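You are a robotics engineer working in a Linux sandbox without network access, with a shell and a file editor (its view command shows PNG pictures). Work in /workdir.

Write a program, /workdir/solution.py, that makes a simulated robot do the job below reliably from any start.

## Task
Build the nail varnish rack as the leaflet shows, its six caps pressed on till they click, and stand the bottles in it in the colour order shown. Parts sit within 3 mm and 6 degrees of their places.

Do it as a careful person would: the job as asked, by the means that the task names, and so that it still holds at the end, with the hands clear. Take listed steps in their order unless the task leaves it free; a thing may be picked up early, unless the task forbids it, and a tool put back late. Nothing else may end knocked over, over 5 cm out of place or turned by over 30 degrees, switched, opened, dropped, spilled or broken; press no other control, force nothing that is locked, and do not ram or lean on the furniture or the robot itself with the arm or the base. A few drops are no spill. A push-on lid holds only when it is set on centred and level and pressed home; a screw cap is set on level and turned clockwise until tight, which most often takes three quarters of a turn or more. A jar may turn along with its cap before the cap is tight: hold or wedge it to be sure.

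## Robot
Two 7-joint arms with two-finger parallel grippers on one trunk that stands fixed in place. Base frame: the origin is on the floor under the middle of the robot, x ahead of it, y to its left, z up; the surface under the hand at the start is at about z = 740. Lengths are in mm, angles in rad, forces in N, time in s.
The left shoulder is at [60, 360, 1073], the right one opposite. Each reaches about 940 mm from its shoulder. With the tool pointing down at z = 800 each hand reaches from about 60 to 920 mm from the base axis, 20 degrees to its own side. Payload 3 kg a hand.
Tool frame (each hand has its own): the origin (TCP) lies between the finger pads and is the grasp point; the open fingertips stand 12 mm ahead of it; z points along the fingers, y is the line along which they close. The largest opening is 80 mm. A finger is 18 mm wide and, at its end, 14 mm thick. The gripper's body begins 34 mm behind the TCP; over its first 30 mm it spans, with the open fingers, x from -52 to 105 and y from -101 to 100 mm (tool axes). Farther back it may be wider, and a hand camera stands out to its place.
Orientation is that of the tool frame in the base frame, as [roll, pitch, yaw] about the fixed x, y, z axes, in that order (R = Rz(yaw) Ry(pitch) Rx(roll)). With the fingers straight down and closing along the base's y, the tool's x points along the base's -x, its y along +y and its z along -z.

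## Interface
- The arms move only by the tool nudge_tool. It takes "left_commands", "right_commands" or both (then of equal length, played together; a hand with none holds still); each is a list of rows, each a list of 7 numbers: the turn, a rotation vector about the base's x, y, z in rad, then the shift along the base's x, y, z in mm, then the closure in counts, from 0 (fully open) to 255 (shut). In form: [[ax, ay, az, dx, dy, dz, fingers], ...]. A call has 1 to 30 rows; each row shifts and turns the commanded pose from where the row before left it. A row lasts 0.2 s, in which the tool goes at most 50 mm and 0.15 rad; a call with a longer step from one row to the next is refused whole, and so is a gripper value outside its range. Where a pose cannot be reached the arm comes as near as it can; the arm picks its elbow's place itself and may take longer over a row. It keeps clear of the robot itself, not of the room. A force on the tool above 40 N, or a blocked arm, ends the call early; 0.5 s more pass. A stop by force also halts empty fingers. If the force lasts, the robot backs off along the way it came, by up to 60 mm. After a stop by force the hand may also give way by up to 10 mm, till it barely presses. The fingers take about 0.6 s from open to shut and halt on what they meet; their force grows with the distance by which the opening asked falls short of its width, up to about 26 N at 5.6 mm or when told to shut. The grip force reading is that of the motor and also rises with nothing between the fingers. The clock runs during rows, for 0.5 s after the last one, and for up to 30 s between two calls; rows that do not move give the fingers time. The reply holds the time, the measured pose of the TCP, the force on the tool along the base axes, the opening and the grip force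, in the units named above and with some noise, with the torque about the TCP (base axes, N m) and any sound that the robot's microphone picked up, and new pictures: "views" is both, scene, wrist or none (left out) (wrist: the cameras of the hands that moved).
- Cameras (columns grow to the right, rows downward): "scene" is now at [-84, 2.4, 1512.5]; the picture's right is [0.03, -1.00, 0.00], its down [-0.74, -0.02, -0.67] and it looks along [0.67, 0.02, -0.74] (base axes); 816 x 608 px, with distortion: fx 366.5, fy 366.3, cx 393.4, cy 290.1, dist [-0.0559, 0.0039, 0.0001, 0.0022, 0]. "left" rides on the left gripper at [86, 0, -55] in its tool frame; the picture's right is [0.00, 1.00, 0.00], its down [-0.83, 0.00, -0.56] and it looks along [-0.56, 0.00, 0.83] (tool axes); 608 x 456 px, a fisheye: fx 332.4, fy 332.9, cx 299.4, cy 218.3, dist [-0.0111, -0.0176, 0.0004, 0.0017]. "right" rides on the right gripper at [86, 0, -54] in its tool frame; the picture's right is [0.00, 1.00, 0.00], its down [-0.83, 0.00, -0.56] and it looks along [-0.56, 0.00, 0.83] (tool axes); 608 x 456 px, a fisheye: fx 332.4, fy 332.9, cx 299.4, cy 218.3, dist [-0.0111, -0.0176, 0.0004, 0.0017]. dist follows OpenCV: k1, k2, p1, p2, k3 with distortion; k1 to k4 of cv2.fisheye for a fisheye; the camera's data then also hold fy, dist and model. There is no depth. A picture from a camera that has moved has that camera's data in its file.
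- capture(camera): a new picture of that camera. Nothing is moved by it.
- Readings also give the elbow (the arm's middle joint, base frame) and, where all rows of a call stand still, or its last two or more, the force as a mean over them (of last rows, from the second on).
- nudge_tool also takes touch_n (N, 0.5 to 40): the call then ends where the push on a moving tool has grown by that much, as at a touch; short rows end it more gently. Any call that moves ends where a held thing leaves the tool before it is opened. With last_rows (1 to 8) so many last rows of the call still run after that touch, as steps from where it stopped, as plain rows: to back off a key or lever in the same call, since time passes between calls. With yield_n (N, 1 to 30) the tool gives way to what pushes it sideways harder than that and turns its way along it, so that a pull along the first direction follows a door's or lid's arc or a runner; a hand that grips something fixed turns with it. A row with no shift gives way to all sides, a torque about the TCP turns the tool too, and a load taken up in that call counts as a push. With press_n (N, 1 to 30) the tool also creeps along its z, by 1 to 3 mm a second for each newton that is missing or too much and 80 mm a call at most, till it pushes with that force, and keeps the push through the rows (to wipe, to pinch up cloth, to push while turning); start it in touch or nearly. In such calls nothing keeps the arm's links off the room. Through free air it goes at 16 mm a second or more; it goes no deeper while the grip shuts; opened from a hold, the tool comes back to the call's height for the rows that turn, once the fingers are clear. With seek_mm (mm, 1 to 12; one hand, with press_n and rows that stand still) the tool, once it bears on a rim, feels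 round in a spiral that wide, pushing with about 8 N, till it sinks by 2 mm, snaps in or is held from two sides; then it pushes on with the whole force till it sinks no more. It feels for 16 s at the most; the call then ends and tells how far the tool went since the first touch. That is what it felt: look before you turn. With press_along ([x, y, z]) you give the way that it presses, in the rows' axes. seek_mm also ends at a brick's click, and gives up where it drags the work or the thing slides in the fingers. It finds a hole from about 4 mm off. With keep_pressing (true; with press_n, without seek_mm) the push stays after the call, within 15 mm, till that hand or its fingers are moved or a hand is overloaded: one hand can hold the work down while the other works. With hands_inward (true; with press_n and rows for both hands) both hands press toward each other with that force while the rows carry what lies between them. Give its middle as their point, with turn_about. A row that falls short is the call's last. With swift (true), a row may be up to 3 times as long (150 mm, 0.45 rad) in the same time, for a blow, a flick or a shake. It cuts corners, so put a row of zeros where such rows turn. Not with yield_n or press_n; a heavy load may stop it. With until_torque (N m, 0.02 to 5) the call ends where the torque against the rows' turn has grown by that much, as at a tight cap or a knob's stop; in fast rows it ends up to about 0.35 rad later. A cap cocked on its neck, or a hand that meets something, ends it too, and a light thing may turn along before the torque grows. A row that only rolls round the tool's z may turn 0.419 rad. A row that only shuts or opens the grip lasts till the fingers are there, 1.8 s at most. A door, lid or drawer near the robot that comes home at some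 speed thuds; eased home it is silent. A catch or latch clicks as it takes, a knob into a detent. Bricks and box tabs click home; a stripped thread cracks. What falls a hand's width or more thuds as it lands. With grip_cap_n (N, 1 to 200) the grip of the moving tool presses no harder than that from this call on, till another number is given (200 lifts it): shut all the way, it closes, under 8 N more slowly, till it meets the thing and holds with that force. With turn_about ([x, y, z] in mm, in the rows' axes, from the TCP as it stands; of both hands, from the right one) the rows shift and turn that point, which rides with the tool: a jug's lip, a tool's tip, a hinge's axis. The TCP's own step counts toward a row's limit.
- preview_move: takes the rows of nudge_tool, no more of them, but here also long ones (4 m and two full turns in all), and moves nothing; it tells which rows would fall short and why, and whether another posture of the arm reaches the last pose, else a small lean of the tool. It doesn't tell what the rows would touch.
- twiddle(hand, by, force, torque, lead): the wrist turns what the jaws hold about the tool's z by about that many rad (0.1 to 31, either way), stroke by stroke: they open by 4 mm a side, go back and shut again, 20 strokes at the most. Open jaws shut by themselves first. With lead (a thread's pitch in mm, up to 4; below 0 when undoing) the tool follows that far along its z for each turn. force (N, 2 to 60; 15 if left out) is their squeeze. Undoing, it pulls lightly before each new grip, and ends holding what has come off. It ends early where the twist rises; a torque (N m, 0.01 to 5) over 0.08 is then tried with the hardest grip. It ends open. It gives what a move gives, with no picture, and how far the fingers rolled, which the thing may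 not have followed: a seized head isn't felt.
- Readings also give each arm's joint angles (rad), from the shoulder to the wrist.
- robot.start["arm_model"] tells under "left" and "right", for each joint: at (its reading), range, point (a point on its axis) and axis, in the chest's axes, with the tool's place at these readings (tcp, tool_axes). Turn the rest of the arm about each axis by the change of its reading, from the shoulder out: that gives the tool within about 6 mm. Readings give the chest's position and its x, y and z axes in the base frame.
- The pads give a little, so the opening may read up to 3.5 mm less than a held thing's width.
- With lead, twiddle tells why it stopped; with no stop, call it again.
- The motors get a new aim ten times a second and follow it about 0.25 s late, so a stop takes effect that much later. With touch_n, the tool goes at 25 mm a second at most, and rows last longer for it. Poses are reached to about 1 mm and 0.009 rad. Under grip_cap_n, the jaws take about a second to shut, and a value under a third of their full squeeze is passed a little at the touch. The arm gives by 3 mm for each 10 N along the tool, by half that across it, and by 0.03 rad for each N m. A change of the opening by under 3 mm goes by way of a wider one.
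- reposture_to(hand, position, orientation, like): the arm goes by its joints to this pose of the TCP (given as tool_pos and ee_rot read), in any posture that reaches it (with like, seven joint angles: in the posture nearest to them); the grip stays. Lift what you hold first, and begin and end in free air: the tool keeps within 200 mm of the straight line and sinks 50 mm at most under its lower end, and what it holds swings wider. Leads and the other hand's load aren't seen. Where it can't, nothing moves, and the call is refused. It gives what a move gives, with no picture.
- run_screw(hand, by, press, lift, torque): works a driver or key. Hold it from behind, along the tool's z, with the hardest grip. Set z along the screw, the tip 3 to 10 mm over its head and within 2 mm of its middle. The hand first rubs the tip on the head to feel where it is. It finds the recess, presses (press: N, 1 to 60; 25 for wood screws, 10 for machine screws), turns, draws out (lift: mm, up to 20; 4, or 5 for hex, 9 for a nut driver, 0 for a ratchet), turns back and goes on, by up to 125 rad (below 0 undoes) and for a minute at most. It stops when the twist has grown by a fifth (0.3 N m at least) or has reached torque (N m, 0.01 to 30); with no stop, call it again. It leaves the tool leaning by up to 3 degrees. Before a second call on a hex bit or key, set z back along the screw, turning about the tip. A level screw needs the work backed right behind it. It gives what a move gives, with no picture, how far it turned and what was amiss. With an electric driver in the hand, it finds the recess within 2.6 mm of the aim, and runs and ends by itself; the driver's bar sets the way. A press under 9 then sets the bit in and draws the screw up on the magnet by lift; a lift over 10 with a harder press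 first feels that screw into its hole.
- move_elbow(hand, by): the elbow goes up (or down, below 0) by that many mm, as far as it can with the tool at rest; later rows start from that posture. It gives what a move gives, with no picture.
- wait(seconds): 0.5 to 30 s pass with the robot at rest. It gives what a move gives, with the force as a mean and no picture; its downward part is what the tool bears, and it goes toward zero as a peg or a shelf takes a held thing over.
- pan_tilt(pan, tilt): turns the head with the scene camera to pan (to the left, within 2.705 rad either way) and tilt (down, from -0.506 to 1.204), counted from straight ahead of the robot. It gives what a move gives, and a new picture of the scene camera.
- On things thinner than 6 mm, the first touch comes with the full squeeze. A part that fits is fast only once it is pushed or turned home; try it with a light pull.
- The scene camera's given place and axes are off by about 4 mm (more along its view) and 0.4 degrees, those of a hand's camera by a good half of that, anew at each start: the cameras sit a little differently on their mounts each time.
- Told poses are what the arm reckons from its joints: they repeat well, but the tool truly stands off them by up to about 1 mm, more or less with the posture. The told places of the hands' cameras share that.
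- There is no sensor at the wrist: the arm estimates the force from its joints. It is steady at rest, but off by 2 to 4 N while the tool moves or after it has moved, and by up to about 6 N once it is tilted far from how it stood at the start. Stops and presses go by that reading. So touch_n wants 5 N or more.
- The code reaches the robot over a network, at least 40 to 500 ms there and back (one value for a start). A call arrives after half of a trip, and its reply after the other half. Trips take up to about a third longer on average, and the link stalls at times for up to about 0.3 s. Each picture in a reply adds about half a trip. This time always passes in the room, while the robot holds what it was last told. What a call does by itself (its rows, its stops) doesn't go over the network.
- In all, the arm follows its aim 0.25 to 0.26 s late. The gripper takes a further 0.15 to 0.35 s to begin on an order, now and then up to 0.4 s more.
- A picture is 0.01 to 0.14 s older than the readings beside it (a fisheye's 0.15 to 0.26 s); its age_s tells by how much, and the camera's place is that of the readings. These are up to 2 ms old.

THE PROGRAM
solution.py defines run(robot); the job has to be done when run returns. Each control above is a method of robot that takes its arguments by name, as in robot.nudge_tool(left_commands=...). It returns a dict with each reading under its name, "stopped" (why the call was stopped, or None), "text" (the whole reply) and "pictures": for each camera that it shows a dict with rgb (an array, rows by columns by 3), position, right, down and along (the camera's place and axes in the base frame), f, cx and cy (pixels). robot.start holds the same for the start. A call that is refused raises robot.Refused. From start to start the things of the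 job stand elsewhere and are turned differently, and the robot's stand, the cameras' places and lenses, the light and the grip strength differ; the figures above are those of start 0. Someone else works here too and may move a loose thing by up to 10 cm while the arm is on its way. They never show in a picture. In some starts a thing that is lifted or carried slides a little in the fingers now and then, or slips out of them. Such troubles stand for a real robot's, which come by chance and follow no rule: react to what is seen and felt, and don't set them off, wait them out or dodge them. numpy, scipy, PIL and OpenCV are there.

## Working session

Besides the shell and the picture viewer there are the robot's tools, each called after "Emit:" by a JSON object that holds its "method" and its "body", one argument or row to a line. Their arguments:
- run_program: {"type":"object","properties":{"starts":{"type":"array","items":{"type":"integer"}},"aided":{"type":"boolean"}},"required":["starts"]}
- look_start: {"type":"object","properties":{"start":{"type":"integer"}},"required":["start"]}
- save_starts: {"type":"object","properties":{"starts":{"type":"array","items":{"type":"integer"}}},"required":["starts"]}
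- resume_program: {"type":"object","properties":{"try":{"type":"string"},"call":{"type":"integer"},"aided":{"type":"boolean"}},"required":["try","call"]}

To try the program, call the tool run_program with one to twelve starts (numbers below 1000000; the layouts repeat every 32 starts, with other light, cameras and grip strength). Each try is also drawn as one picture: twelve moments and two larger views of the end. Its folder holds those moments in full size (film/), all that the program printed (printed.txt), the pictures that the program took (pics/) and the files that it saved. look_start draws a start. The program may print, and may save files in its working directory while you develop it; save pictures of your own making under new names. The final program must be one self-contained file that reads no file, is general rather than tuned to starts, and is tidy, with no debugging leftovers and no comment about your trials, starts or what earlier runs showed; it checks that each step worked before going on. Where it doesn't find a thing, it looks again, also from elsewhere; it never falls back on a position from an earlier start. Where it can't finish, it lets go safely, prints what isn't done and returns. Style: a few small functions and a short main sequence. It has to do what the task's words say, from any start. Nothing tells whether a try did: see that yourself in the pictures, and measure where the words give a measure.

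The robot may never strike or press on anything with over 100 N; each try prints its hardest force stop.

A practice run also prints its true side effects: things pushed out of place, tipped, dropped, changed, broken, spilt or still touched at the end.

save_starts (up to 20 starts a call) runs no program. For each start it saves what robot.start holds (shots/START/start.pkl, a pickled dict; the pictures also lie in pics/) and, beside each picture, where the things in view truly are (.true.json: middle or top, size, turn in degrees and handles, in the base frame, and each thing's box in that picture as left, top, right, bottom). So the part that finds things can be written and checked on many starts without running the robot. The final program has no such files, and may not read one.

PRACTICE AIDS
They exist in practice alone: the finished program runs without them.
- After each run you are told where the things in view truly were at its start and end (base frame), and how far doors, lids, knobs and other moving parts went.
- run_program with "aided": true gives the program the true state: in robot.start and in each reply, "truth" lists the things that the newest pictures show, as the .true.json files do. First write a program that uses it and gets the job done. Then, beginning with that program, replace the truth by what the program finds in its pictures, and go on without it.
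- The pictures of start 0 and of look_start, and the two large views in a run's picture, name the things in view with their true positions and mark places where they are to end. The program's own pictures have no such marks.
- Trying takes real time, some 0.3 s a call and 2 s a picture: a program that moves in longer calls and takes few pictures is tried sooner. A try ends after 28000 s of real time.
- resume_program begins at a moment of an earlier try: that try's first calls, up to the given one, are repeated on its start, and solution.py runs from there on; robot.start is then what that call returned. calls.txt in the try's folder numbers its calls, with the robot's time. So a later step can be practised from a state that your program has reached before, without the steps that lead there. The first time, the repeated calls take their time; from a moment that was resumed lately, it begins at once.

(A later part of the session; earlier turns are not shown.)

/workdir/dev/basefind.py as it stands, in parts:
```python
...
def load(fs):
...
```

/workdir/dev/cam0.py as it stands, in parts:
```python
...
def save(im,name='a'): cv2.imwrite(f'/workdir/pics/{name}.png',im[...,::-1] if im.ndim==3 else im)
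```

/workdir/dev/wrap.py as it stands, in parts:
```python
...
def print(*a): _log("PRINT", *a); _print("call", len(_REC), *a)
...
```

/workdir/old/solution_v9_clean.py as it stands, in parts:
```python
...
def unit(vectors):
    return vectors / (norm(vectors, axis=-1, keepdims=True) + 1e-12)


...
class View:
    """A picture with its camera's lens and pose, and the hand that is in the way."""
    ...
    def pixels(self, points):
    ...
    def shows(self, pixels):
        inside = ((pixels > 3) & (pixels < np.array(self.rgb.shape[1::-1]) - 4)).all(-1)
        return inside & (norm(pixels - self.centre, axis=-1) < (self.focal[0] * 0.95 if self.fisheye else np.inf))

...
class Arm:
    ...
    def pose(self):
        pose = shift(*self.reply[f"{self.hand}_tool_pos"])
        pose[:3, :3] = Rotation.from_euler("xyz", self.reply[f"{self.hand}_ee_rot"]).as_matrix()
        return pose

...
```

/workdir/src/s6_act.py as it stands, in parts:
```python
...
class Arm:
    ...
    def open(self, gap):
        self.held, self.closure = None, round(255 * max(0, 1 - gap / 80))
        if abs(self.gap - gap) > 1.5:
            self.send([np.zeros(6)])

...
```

View /workdir/runs/032_start297/film.png

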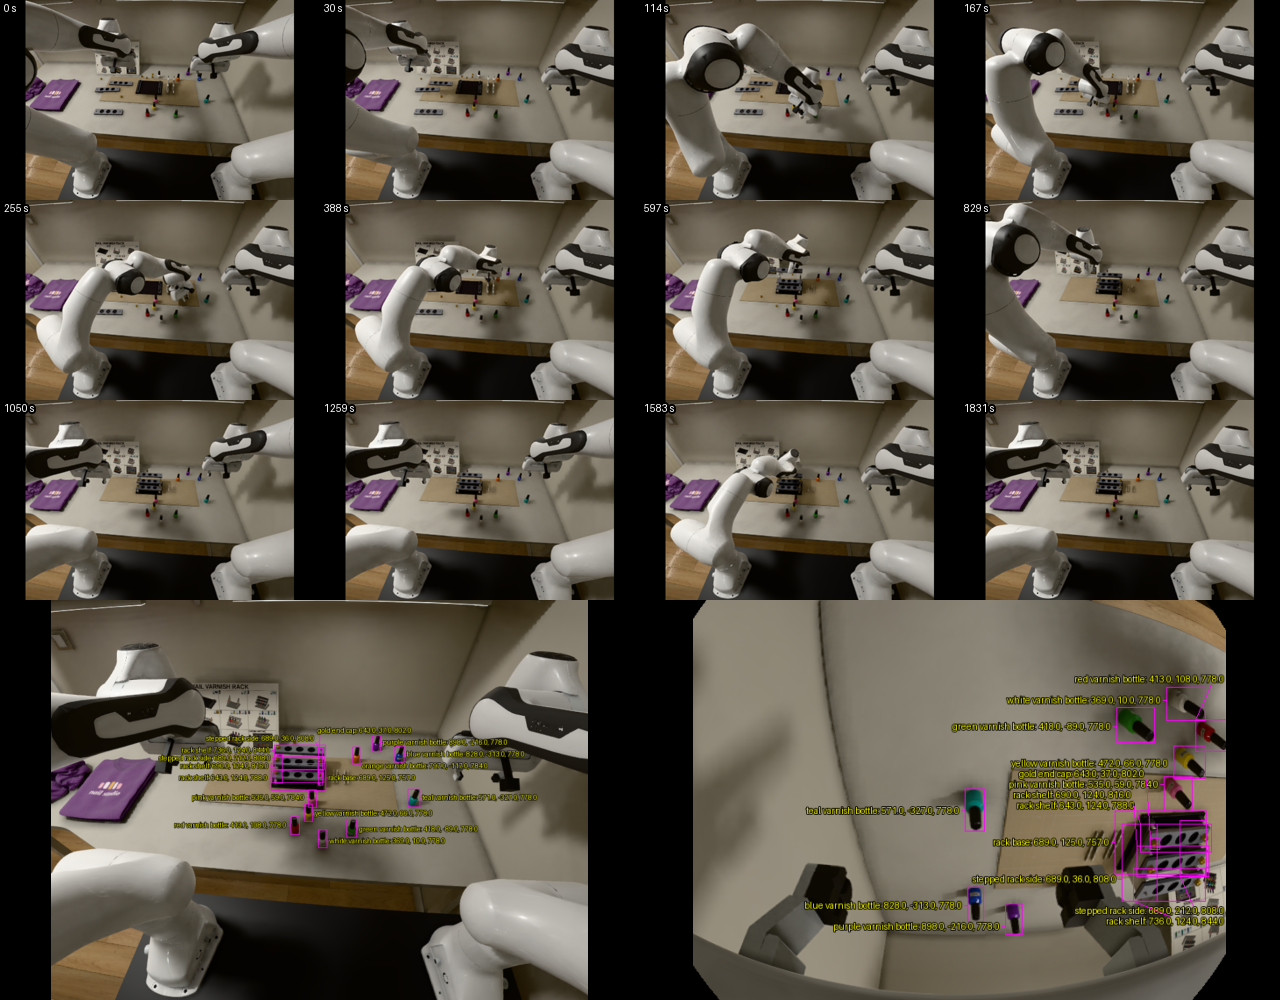

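View /tmp/end_032_0.png

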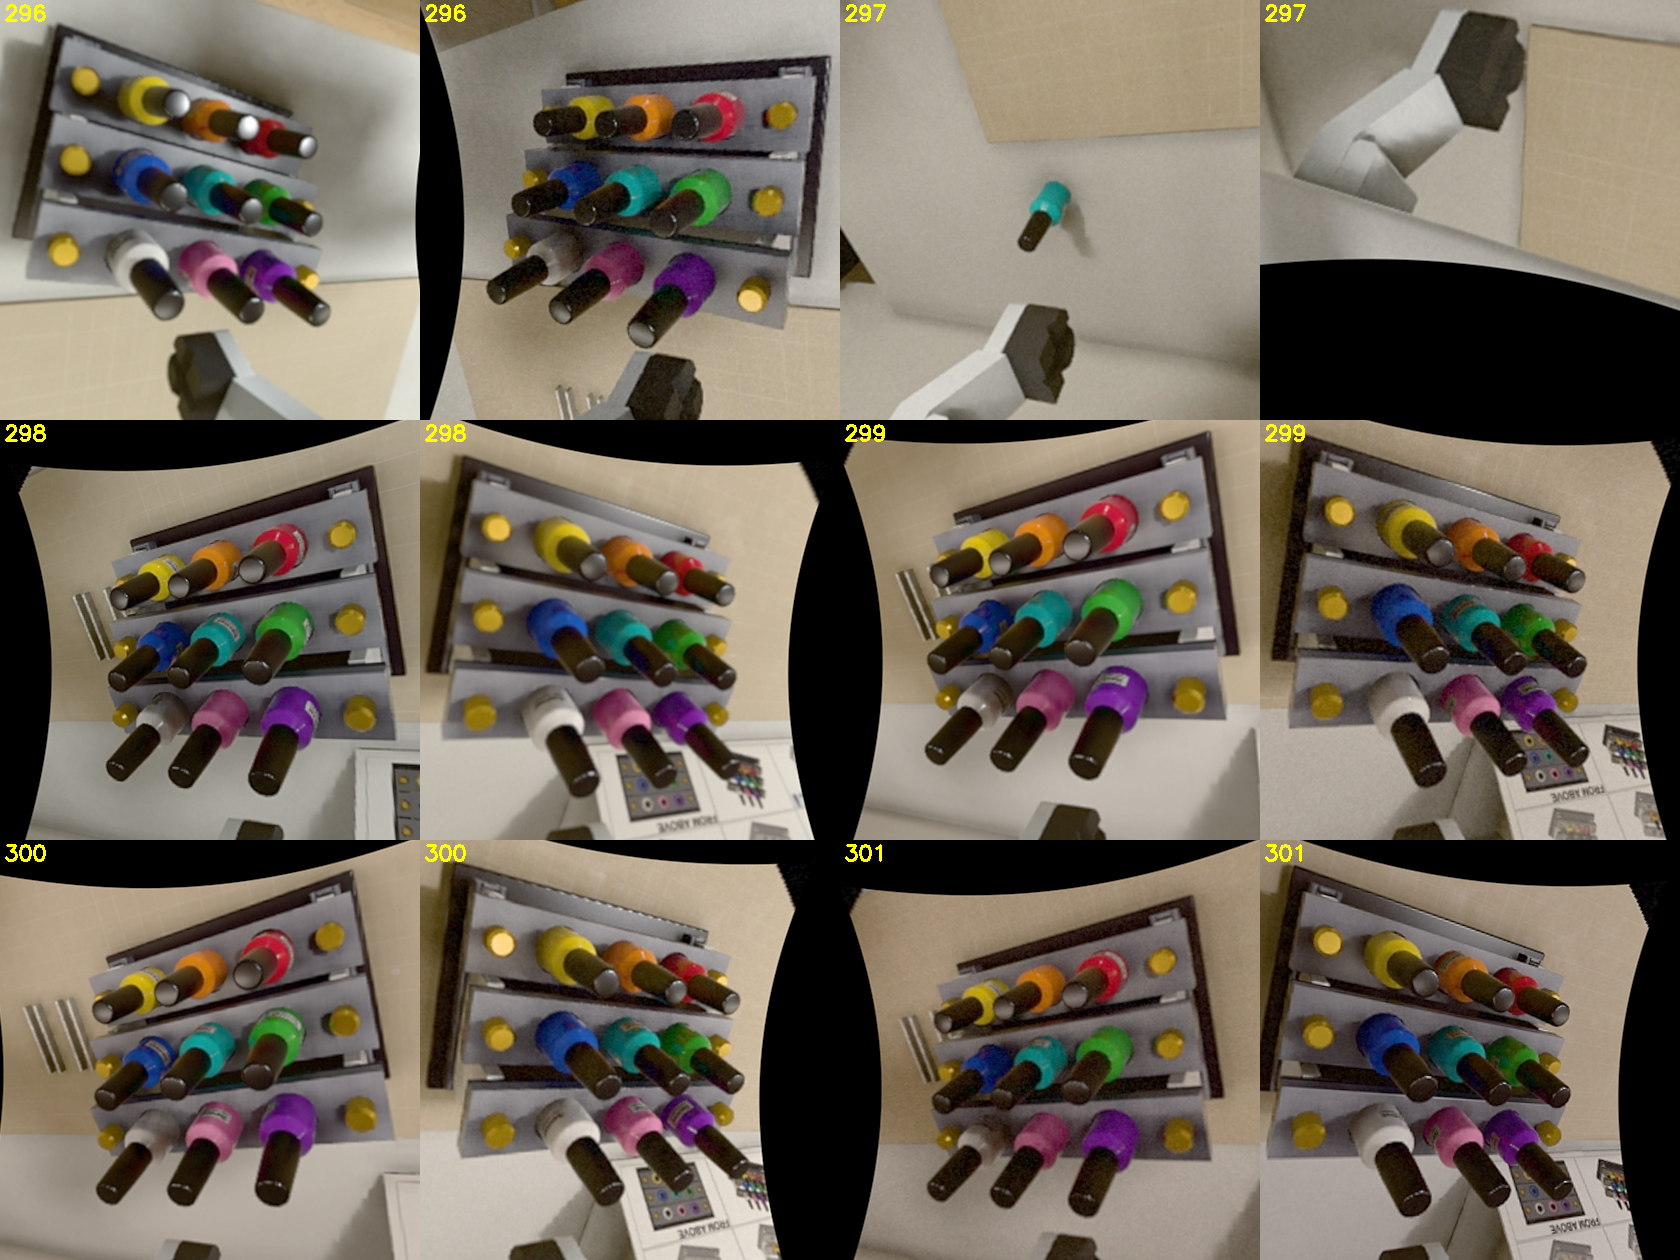

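View /tmp/end_032_1.png

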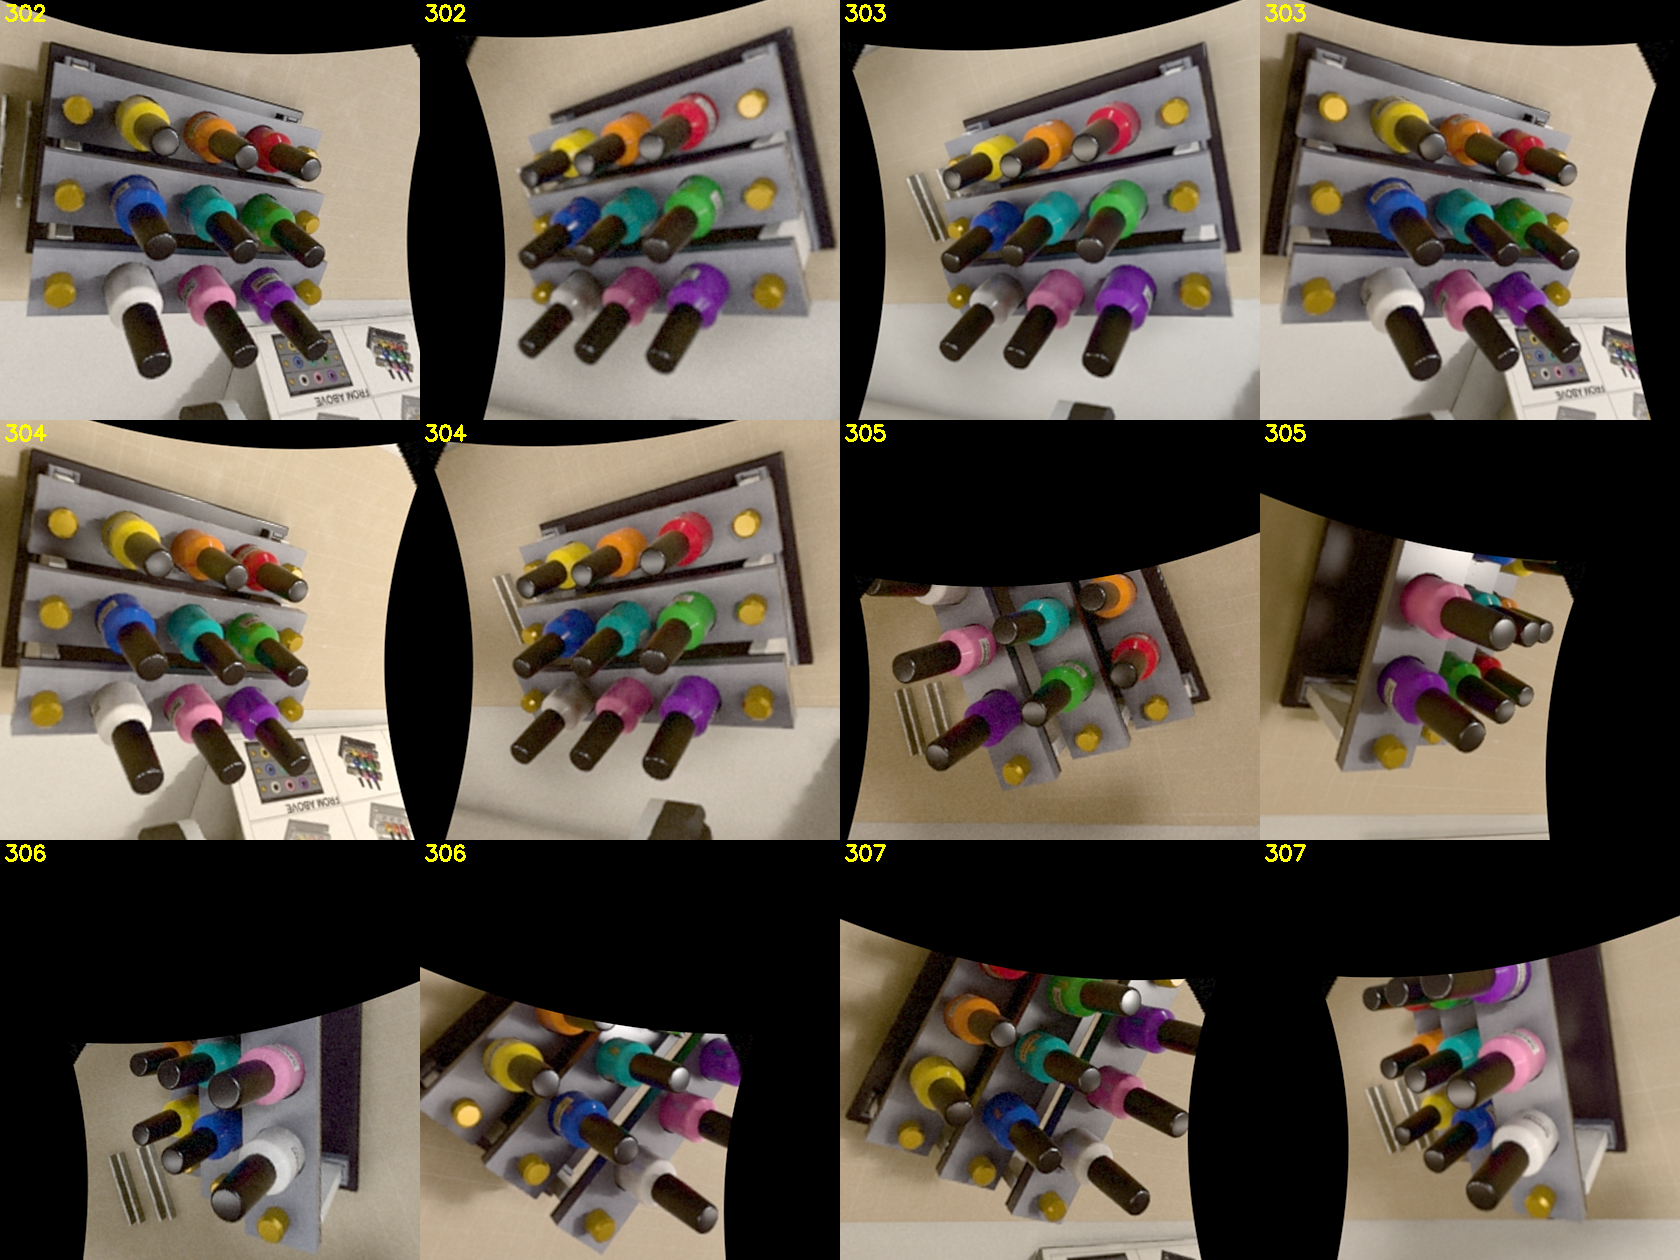

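```bash
cd /workdir && cat dev/endcrops.py; cat dev/measure.py | head -60
```

```text
import sys, glob, json, numpy as np, cv2
sys.path.insert(0,'/workdir')
import importlib.util
spec=importlib.util.spec_from_file_location('S','/workdir/old/solution_v7_clean.py'); S=importlib.util.module_from_spec(spec); sys.modules['S']=S; spec.loader.exec_module(S)
from PIL import Image
prefix=sys.argv[1]
tiles=[]
for r in sorted(glob.glob(f'runs/{prefix}_start*')):
    fs=sorted(glob.glob(r+'/pics/*.png'),key=lambda f:int(f.split('/')[-1].split('_')[0]))[-8:]
    views=[]
    for f in fs:
        p=json.load(open(f[:-4]+'.json')); p['rgb']=np.array(Image.open(f).convert('RGB')); views.append(S.View(p))
    # the teal bottle: vote over a grid
    xs,ys=np.meshgrid(np.arange(400,950,4),np.arange(-450,450,4),indexing='ij')
    P=np.stack([xs,ys,np.full(xs.shape,835.)],-1); score=np.zeros(xs.shape)
    for v in views:
        L=v.likeness('teal'); px=v.pixels(P); ok=v.shows(px); q=px.round().astype(int)
        score+=np.where(ok,cv2.blur(L,(5,5))[q[...,1].clip(0,455),q[...,0].clip(0,607)],0)
    c=P[np.unravel_index(score.argmax(),score.shape)]
    vs=[v for v in views if v.shows(v.pixels(c))]
    vs.sort(key=lambda v:-S.unit(v.eye-c)[2])
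    row=[]
    for v in vs[:2]:
        z=S.unit(c-v.eye); x=S.unit(np.cross(v.pose[:3,1],z)); y=np.cross(z,x)
        a,b=np.meshgrid(np.linspace(-140,140,420),np.linspace(-140,140,420))
        px=v.pixels(c+a[...,None]*x+b[...,None]*y).astype(np.float32)
        im=cv2.remap(v.rgb,px[...,0],px[...,1],cv2.INTER_CUBIC)
        im=np.uint8(255*(im/255.)**0.65); cv2.putText(im,r[-3:],(4,20),0,0.7,(255,255,0),2); row.append(im)
    tiles.append(np.hstack(row))
for k in range(0,len(tiles),6):
    t=tiles[k:k+6]
    while len(t)%2: t.append(t[0]*0)
    Image.fromarray(np.vstack([np.hstack(t[i:i+2]) for i in range(0,len(t),2)])).save(f'/tmp/end_{prefix}_{k//6}.png')
import sys, glob, json, numpy as np, cv2, importlib.util
from multiprocessing import Pool
spec=importlib.util.spec_from_file_location('S','/workdir/old/solution_v7_clean.py'); S=importlib.util.module_from_spec(spec); sys.modules['S']=S; spec.loader.exec_module(S)
from S import *
from PIL import Image
cv2.setNumThreads(1)
def load(r):
    fs=sorted(glob.glob(r+'/pics/*.png'),key=lambda f:int(f.split('/')[-1].split('_')[0]))[-8:]
    out=[]
    for hand in HANDS:
        views=[]
        for f in fs:
            if hand in f:
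                p=json.load(open(f[:-4]+'.json')); p['rgb']=np.array(Image.open(f).convert('RGB')); v=View(p)
                u,_,w=np.linalg.svd(v.pose[:3,:3]); v.pose[:3,:3]=u@w
                v.hand=Thing('hand',pose=v.pose@inv(MOUNT),shape=hand_shape(80)); views.append(v)
        out+=views
    return out
def one(r):
    views=load(r)
    xs,ys=np.meshgrid(np.arange(400,950,3),np.arange(-450,450,3),indexing='ij')
    def spot(col,z):
        P=np.stack([xs,ys,np.full(xs.shape,z)],-1); score=np.zeros(xs.shape)
        for v in views:
            L=v.likeness(col); px=v.pixels(P); ok=v.shows(px); q=px.round().astype(int)
            score+=np.where(ok,cv2.blur(L,(9,9))[q[...,1].clip(0,455),q[...,0].clip(0,607)],0)
        score=cv2.GaussianBlur(score,(0,0),3)
        return P[np.unravel_index(score.argmax(),score.shape)]
    o,p=spot('orange',802.),spot('pink',858.); c=(o+p)/2
    pose=shift(c[0],c[1],746)@turn(z=np.arctan2(*(p-o)[1::-1]))
    rack=[Thing('base',pose=pose)]+[t.at(pose@t.pose) for t in LEAFLET]
    vs=[v for v in views if v.shows(v.pixels(c)) and abs(v.eye[1]-c[1])<260]
    refit(rack,vs,[],(6,6,3,.1,.1,6),guesses=[pose@turn(z=a*DEG) for a in(-8,8)])
    sh=refit(rack,vs,[],(2,2,2,.3,.3,2))
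    # put each camera right against the whole rack, then fit each part alone in all views
    for v in vs:
        m,s=fit(rack,[v],[],(2,2,2,.3,.3,.3)); v.pose=inv(m)@v.pose; v.hand.pose=inv(m)@v.hand.pose
    shares=[refit([t],vs,rack,(1.5,1.5,1.5 if t.kind=='cap' else .3,.05,.05,1)) for t in rack]
    d=np.array([carry(inv(rack[0].pose),t.middle)-l.middle for t,l in zip(rack[1:],LEAFLET)])
    n=norm(d,axis=1); k=n.argmax()
    mean=lambda kind:np.round(d[[l.kind==kind for l in LEAFLET]].mean(0)[:2],1)
    return f"{r[-3:]} views {len(vs)} share {sh:.2f} worst {LEAFLET[k]} {n[k]:.1f} {d[k].round(1)} | side {mean('side')} shelf {mean('shelf')} bottle {mean('bottle')} | cap z {d[5:11,2].round(1)}"
if __name__=='__main__':
    with Pool(2) as P:
        for l in P.imap(one,sorted(glob.glob(f'runs/{sys.argv[1]}*'))): print(l,flush=True)
```

```bash
cd /workdir && cat > /tmp/ends.py <<'EOF'
import glob, numpy as np, cv2
from PIL import Image
for s in (305,306,307):
    r=f'runs/032_start{s}'
    fs=sorted(glob.glob(r+'/pics/*.png'),key=lambda f:int(f.split('/')[-1].split('_')[0]))[-8:]
    ims=[]
    for f in fs:
        im=np.array(Image.open(f).convert('RGB').resize((608,456))); im=np.uint8(255*(im/255.)**0.65)
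        cv2.putText(im,f'{s} '+f.split('/')[-1],(4,20),0,0.6,(255,255,0),2); ims.append(im)
    ims.append(ims[0]*0)
    Image.fromarray(np.vstack([np.hstack(ims[i:i+3]) for i in (0,3,6)])).save(f'/tmp/last_{s}.png')
EOF
python3 /tmp/ends.py; cat runs/032_start305/printed.txt | cut -c1-200; ls runs/032_start305 runs/032_start305/film; (timeout 500 python3 dev/measure.py 032_start30 > /tmp/measure_032.txt 2>&1; timeout 200 python3 dev/measure.py '032_start29[689]' >> /tmp/measure_032.txt 2>&1) &
sleep 1
```

```text
Trouble: the base is stuck.
Trouble: the shelf isn't where it was.
Trouble: the caps don't stay on.
Trouble: the caps don't stay on.
Trouble: the blue bottle slipped out of the fingers.
The rack is built and filled.
runs/032_start305:
calls.txt
film
film.png
pics
printed.txt
solution.py

runs/032_start305/film:
00_0s.png
01_73s.png
02_130s.png
03_237s.png
04_436s.png
05_666s.png
06_992s.png
07_1221s.png
08_1503s.png
09_1983s.png
10_2447s.png
11_2881s.png
```

View /tmp/last_305.png

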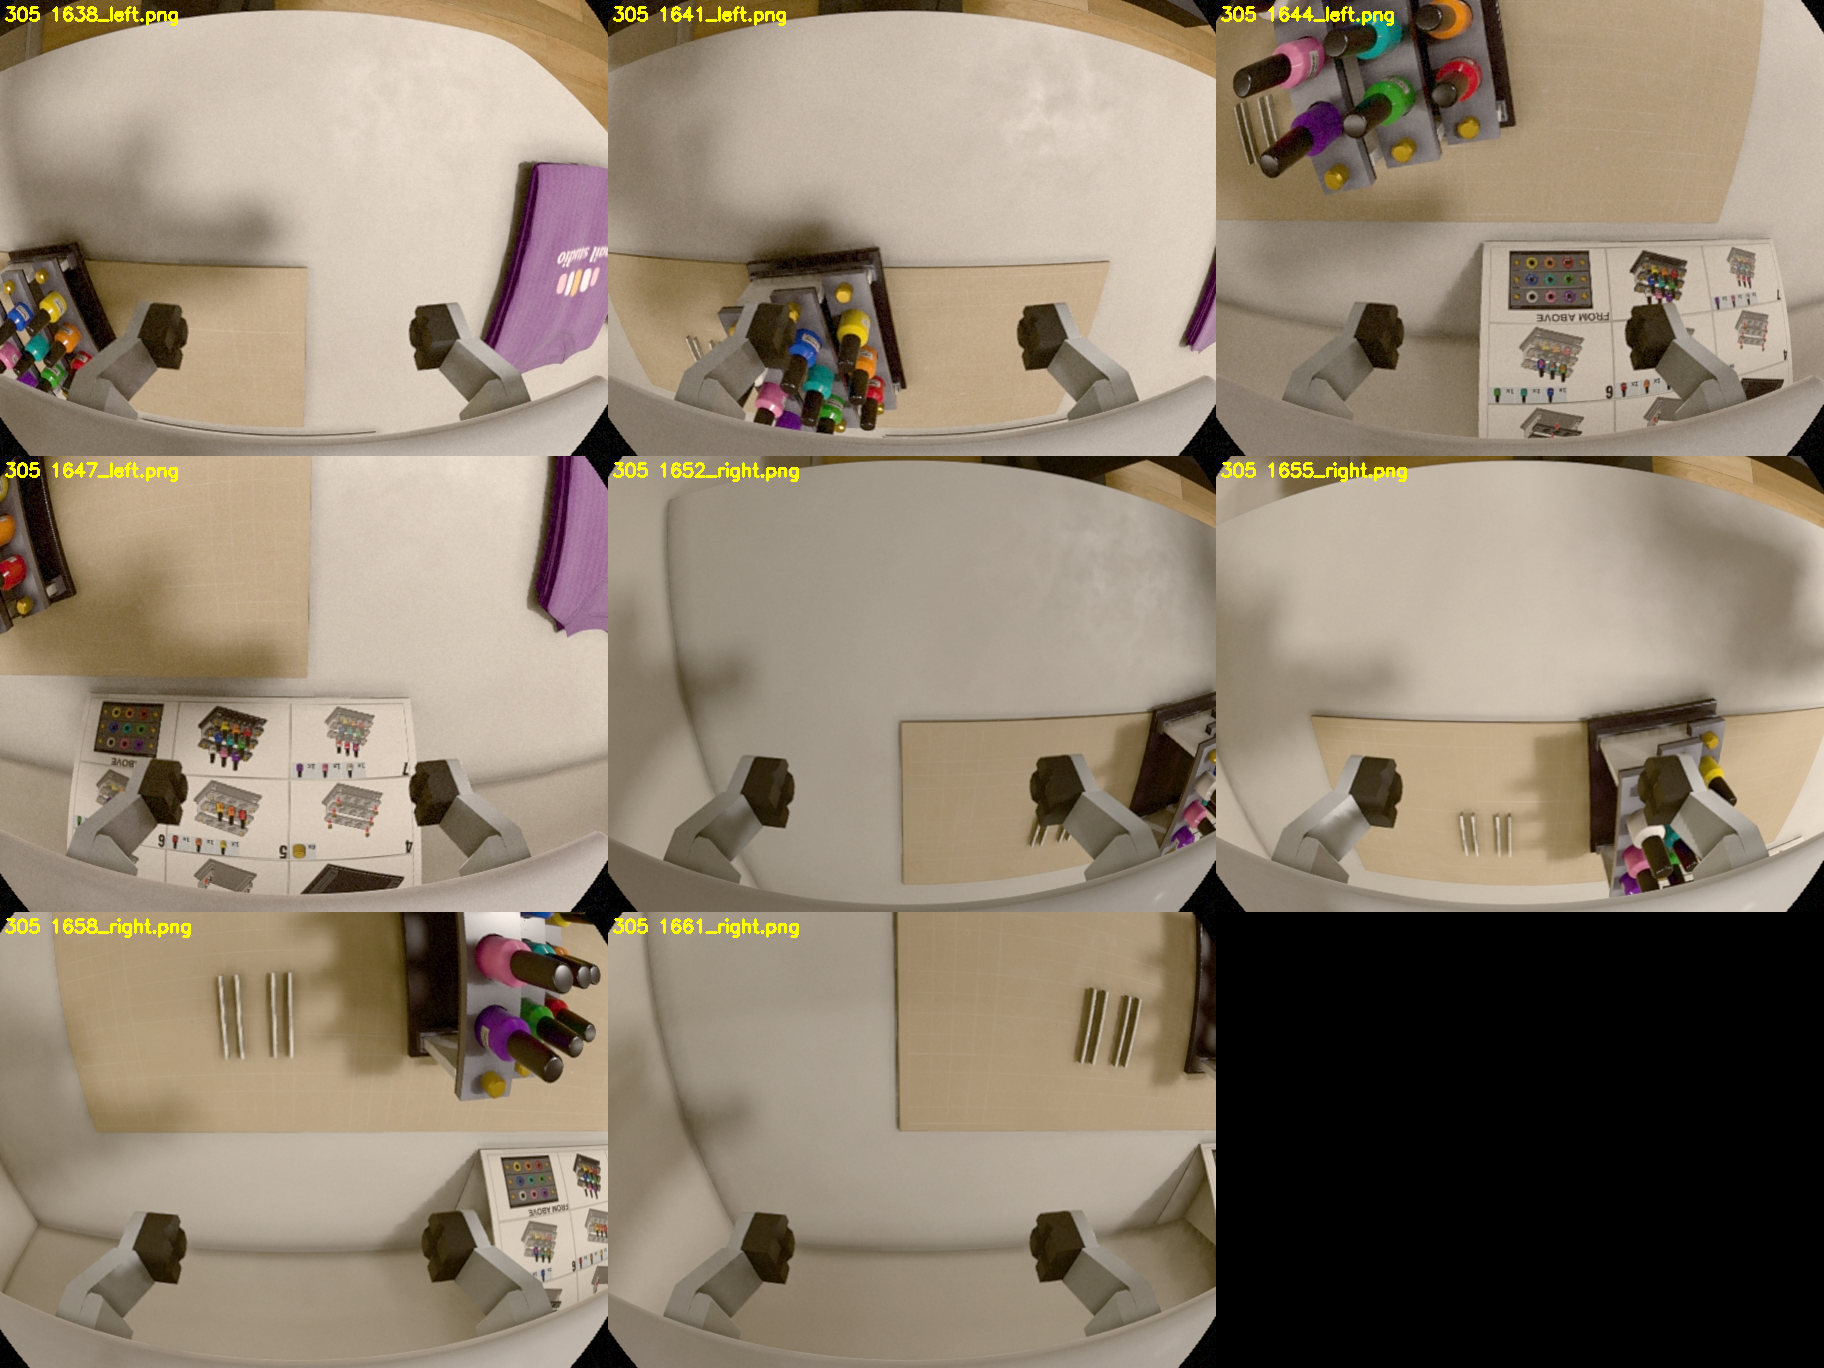

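```bash
cd /workdir && cat > /tmp/ends2.py <<'EOF'
import sys, glob, json, numpy as np, cv2, importlib.util
from PIL import Image
spec=importlib.util.spec_from_file_location('S','/workdir/old/solution_v9_clean.py'); S=importlib.util.module_from_spec(spec); sys.modules['S']=S; spec.loader.exec_module(S)
rows=[]
for s,c in ((305,(522,-55,830)),(306,(516,-32,830)),(307,(598,-23,830))):
    r=f'runs/032_start{s}'; c=np.array(c,float)
    fs=sorted(glob.glob(r+'/pics/*.png'),key=lambda f:int(f.split('/')[-1].split('_')[0]))[-16:]
    row=[]
    for f in fs[::-1]:
        p=json.load(open(f[:-4]+'.json')); p['rgb']=np.array(Image.open(f).convert('RGB')); v=S.View(p)
        if not v.shows(v.pixels(c)): continue
        z=S.unit(c-v.eye); x=S.unit(np.cross(v.pose[:3,1],z)); y=np.cross(z,x)
        a,b=np.meshgrid(np.linspace(-90,90,300),np.linspace(-90,90,300))
        px=v.pixels(c+a[...,None]*x+b[...,None]*y).astype(np.float32)
        im=cv2.remap(v.rgb,px[...,0],px[...,1],cv2.INTER_CUBIC)
        im=np.uint8(255*(im/255.)**0.65); cv2.putText(im,f'{s} '+f.split('/')[-1],(4,20),0,0.5,(255,255,0),1); row.append(im)
    row=(row+[row[0]*0]*6)[:6]
    rows.append(np.hstack(row))
Image.fromarray(np.vstack(rows)).save('/tmp/near_ends.png')
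EOF
python3 /tmp/ends2.py
```

```text
(no output)
```

View /tmp/near_ends.png

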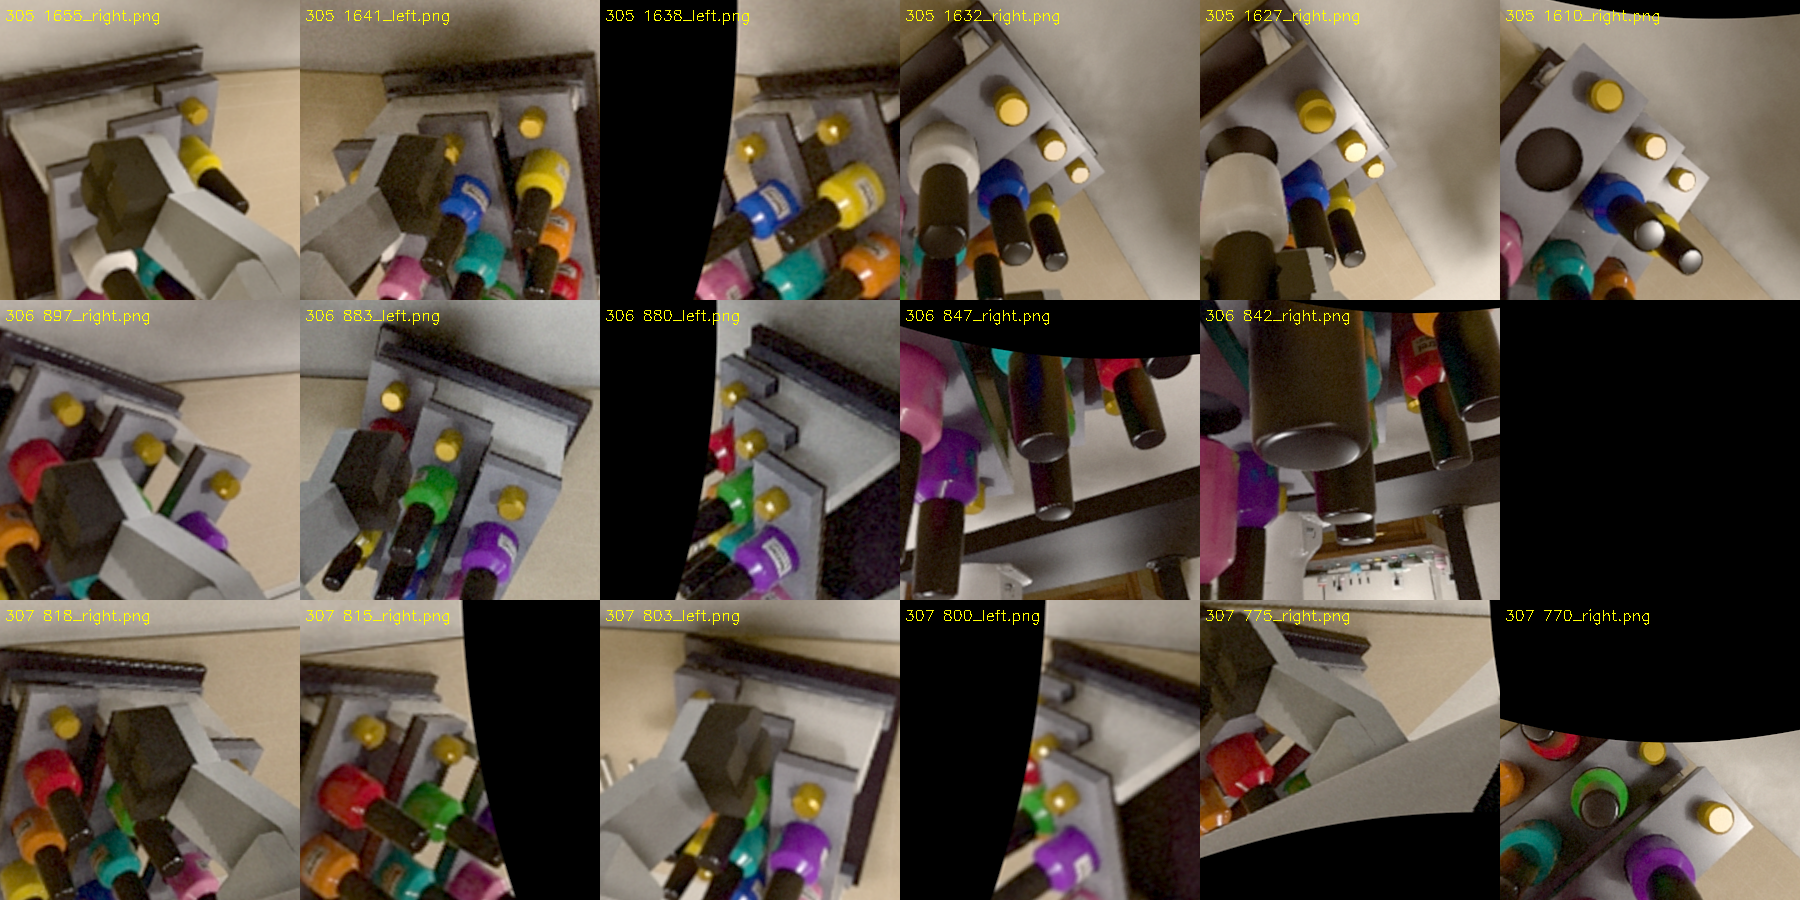

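```bash
cd /workdir && sed -n '/^def fit_part/,$p' solution.py | head -20; grep -n "stay on\|click" solution.py; head -5 runs/032_start305/calls.txt | cut -c1-250; for s in 296 297 298 299 300 301 302 303 304 305 306 307; do echo $s $(grep -ci click runs/032_start$s/calls.txt); done; grep -n "^def \|^class " solution.py | sed -n '60,200p'
```

```text
1339:    def click(self):
1347:        raise Trouble("the cap didn't click")
1467:        """Makes sure that a part sits in its place, and counts it to the rack. A cap has told so by its click."""
1533:                return arm.click() if thing.kind == "cap" else None
1596:        raise Trouble("the caps don't stay on")
1 2.2 s reposture_to
2 3.6 s reposture_to
3 4.8 s reposture_to
4 4.9 s capture
5 9.7 s reposture_to
296 0
297 0
298 0
299 0
300 0
301 0
302 0
303 0
304 0
305 0
306 0
307 0
1054:def route(terrain, hand, start, goal, gap, load):
1068:class Trouble(Exception):
1072:def first_of(results):
1076:class Table:
1231:class Arm:
1369:class Builder:
1698:def run(robot):
```

```bash
cd /workdir && cat > /tmp/truth.py <<'EOF'
import numpy as np
D={
296:((397,-90,751,-98),[(386,-177,802),(410,-3,802)],[(399,-89,810),(353,-84,782),(444,-96,838)],[(360,-35,818),(353,-84,818),(346,-131,818),(405,-42,846),(398,-89,846),(392,-137,846),(451,-48,874),(444,-96,874),(437,-143,874)],(340,-170,796)),
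298:((689,25,757,-90),[(689,113,808),(689,-63,808)],[(644,25,788),(690,25,816),(736,25,844)],[(643,73,824),(644,25,824),(644,-23,824),(690,73,852),(690,25,852),(690,-23,852),(736,74,880),(736,25,880),(736,-23,880)],(735,113,858)),
299:((689,-75,757,-90),[(689,-163,808),(690,13,808)],[(644,-74,788),(735,-75,844),(690,-75,816)],[(645,-27,824),(645,-75,824),(644,-122,824),(690,-27,852),(690,-75,852),(691,-123,852),(736,-27,880),(736,-74,880),(736,-123,880)],(735,-163,858)),
300:((682,149,757,-85),[(675,237,808),(690,61,808)],[(638,145,788),(729,153,844),(684,149,816)],[(635,194,824),(637,145,824),(641,98,824),(679,197,852),(683,149,852),(688,102,852),(724,201,880),(729,153,880),(733,106,880)],(721,241,858)),
301:((688,125,757,-90),[(689,213,808),(689,37,808)],[(736,124,844),(643,125,788),(689,124,816)],[(643,173,824),(642,126,824),(643,76,824),(688,172,852),(689,125,852),(690,77,852),(736,173,880),(735,125,880),(735,76,880)],(689,37,830)),
302:((687,-5,757,-90),[(687,-93,808),(688,83,808)],[(733,-5,844),(641,-5,788),(687,-5,816)],[(642,43,824),(641,-4,824),(642,-53,824),(688,44,852),(688,-5,852),(688,-53,852),(734,43,880),(734,-5,880),(735,-53,880)],(642,83,802)),
303:((695,39,757,-89),[(697,-49,808),(694,127,808)],[(650,39,788),(696,40,816),(742,41,844)],[(648,87,824),(650,38,824),(650,-10,824),(694,87,852),(694,39,852),(697,-9,852),(742,88,880),(742,40,880),(742,-8,880)],(651,-50,802)),
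304:((741,60,757,-91),[(742,147,808),(740,-28,808)],[(788,60,844),(696,60,788),(742,59,816)],[(696,108,824),(695,60,824),(696,13,824),(742,107,852),(743,60,852),(741,12,852),(787,107,880),(787,59,880),(787,12,880)],(788,147,858)),
305:((609,-43,757,-172),[(696,-31,808),(522,-55,808)],[(609,-43,816),(616,-89,844),(603,3,788)],[(650,9,824),(604,2,824),(556,-3,824),(656,-36,852),(610,-42,852),(561,-49,852),(664,-82,880),(616,-89,880),(568,-96,880)],(516,-9,802)),
306:((598,-63,757,-21),[(681,-94,808),(516,-32,808)],[(598,-64,816),(615,-19,844),(582,-106,788)],[(538,-90,824),(581,-106,824),(626,-123,824),(552,-46,852),(598,-64,852),(643,-80,852),(570,-3,880),(614,-19,880),(660,-36,880)],(532,11,858)),
307:((684,-37,757,-9),[(771,-52,808),(598,-23,808)],[(692,7,844),(677,-83,788),(684,-38,816)],[(629,-75,824),(676,-82,824),(724,-92,824),(637,-30,852),(685,-38,852),(732,-46,852),(644,15,880),(691,8,880),(738,0,880)],(605,22,858)),
}
for s,(b,sides,shelves,bottles,cap) in D.items():
    a=np.radians(b[3]+90); R=np.array([[np.cos(a),-np.sin(a),0],[np.sin(a),np.cos(a),0],[0,0,1]])
    loc=lambda p:(np.array(p,float)-b[:3])@R
    near=lambda ps,qs:max(min(np.linalg.norm(loc(p)-q) for q in qs) for p in ps)
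    B=[(46*(i-1),48*(1-j),67+28*i) for i in range(3) for j in range(3)]
    print(s,'side %.1f shelf %.1f bottle %.1f cap %.1f'%(near(sides,[(0,88,51),(0,-88,51)]),near(shelves,[(46*(i-1),0,31+28*i) for i in range(3)]),max(np.linalg.norm(loc(p)-q) for p,q in zip(bottles,B)),near([cap],[(46*(i-1),y,45+28*i) for i in range(3) for y in(88,-88)])))
EOF
python3 /tmp/truth.py
```

```text
296 side 1.3 shelf 2.2 bottle 2.2 cap 1.1
298 side 0.0 shelf 1.0 bottle 1.4 cap 0.0
299 side 1.0 shelf 1.4 bottle 2.0 cap 0.0
300 side 0.7 shelf 2.0 bottle 3.2 cap 0.9
301 side 1.0 shelf 2.2 bottle 2.0 cap 1.0
302 side 1.0 shelf 0.0 bottle 2.0 cap 1.0
303 side 0.5 shelf 1.6 bottle 1.9 cap 0.5
304 side 1.1 shelf 1.4 bottle 2.0 cap 0.6
305 side 0.3 shelf 0.7 bottle 1.5 cap 0.9
306 side 1.0 shelf 1.2 bottle 1.8 cap 0.6
307 side 1.2 shelf 1.6 bottle 2.1 cap 0.7
```

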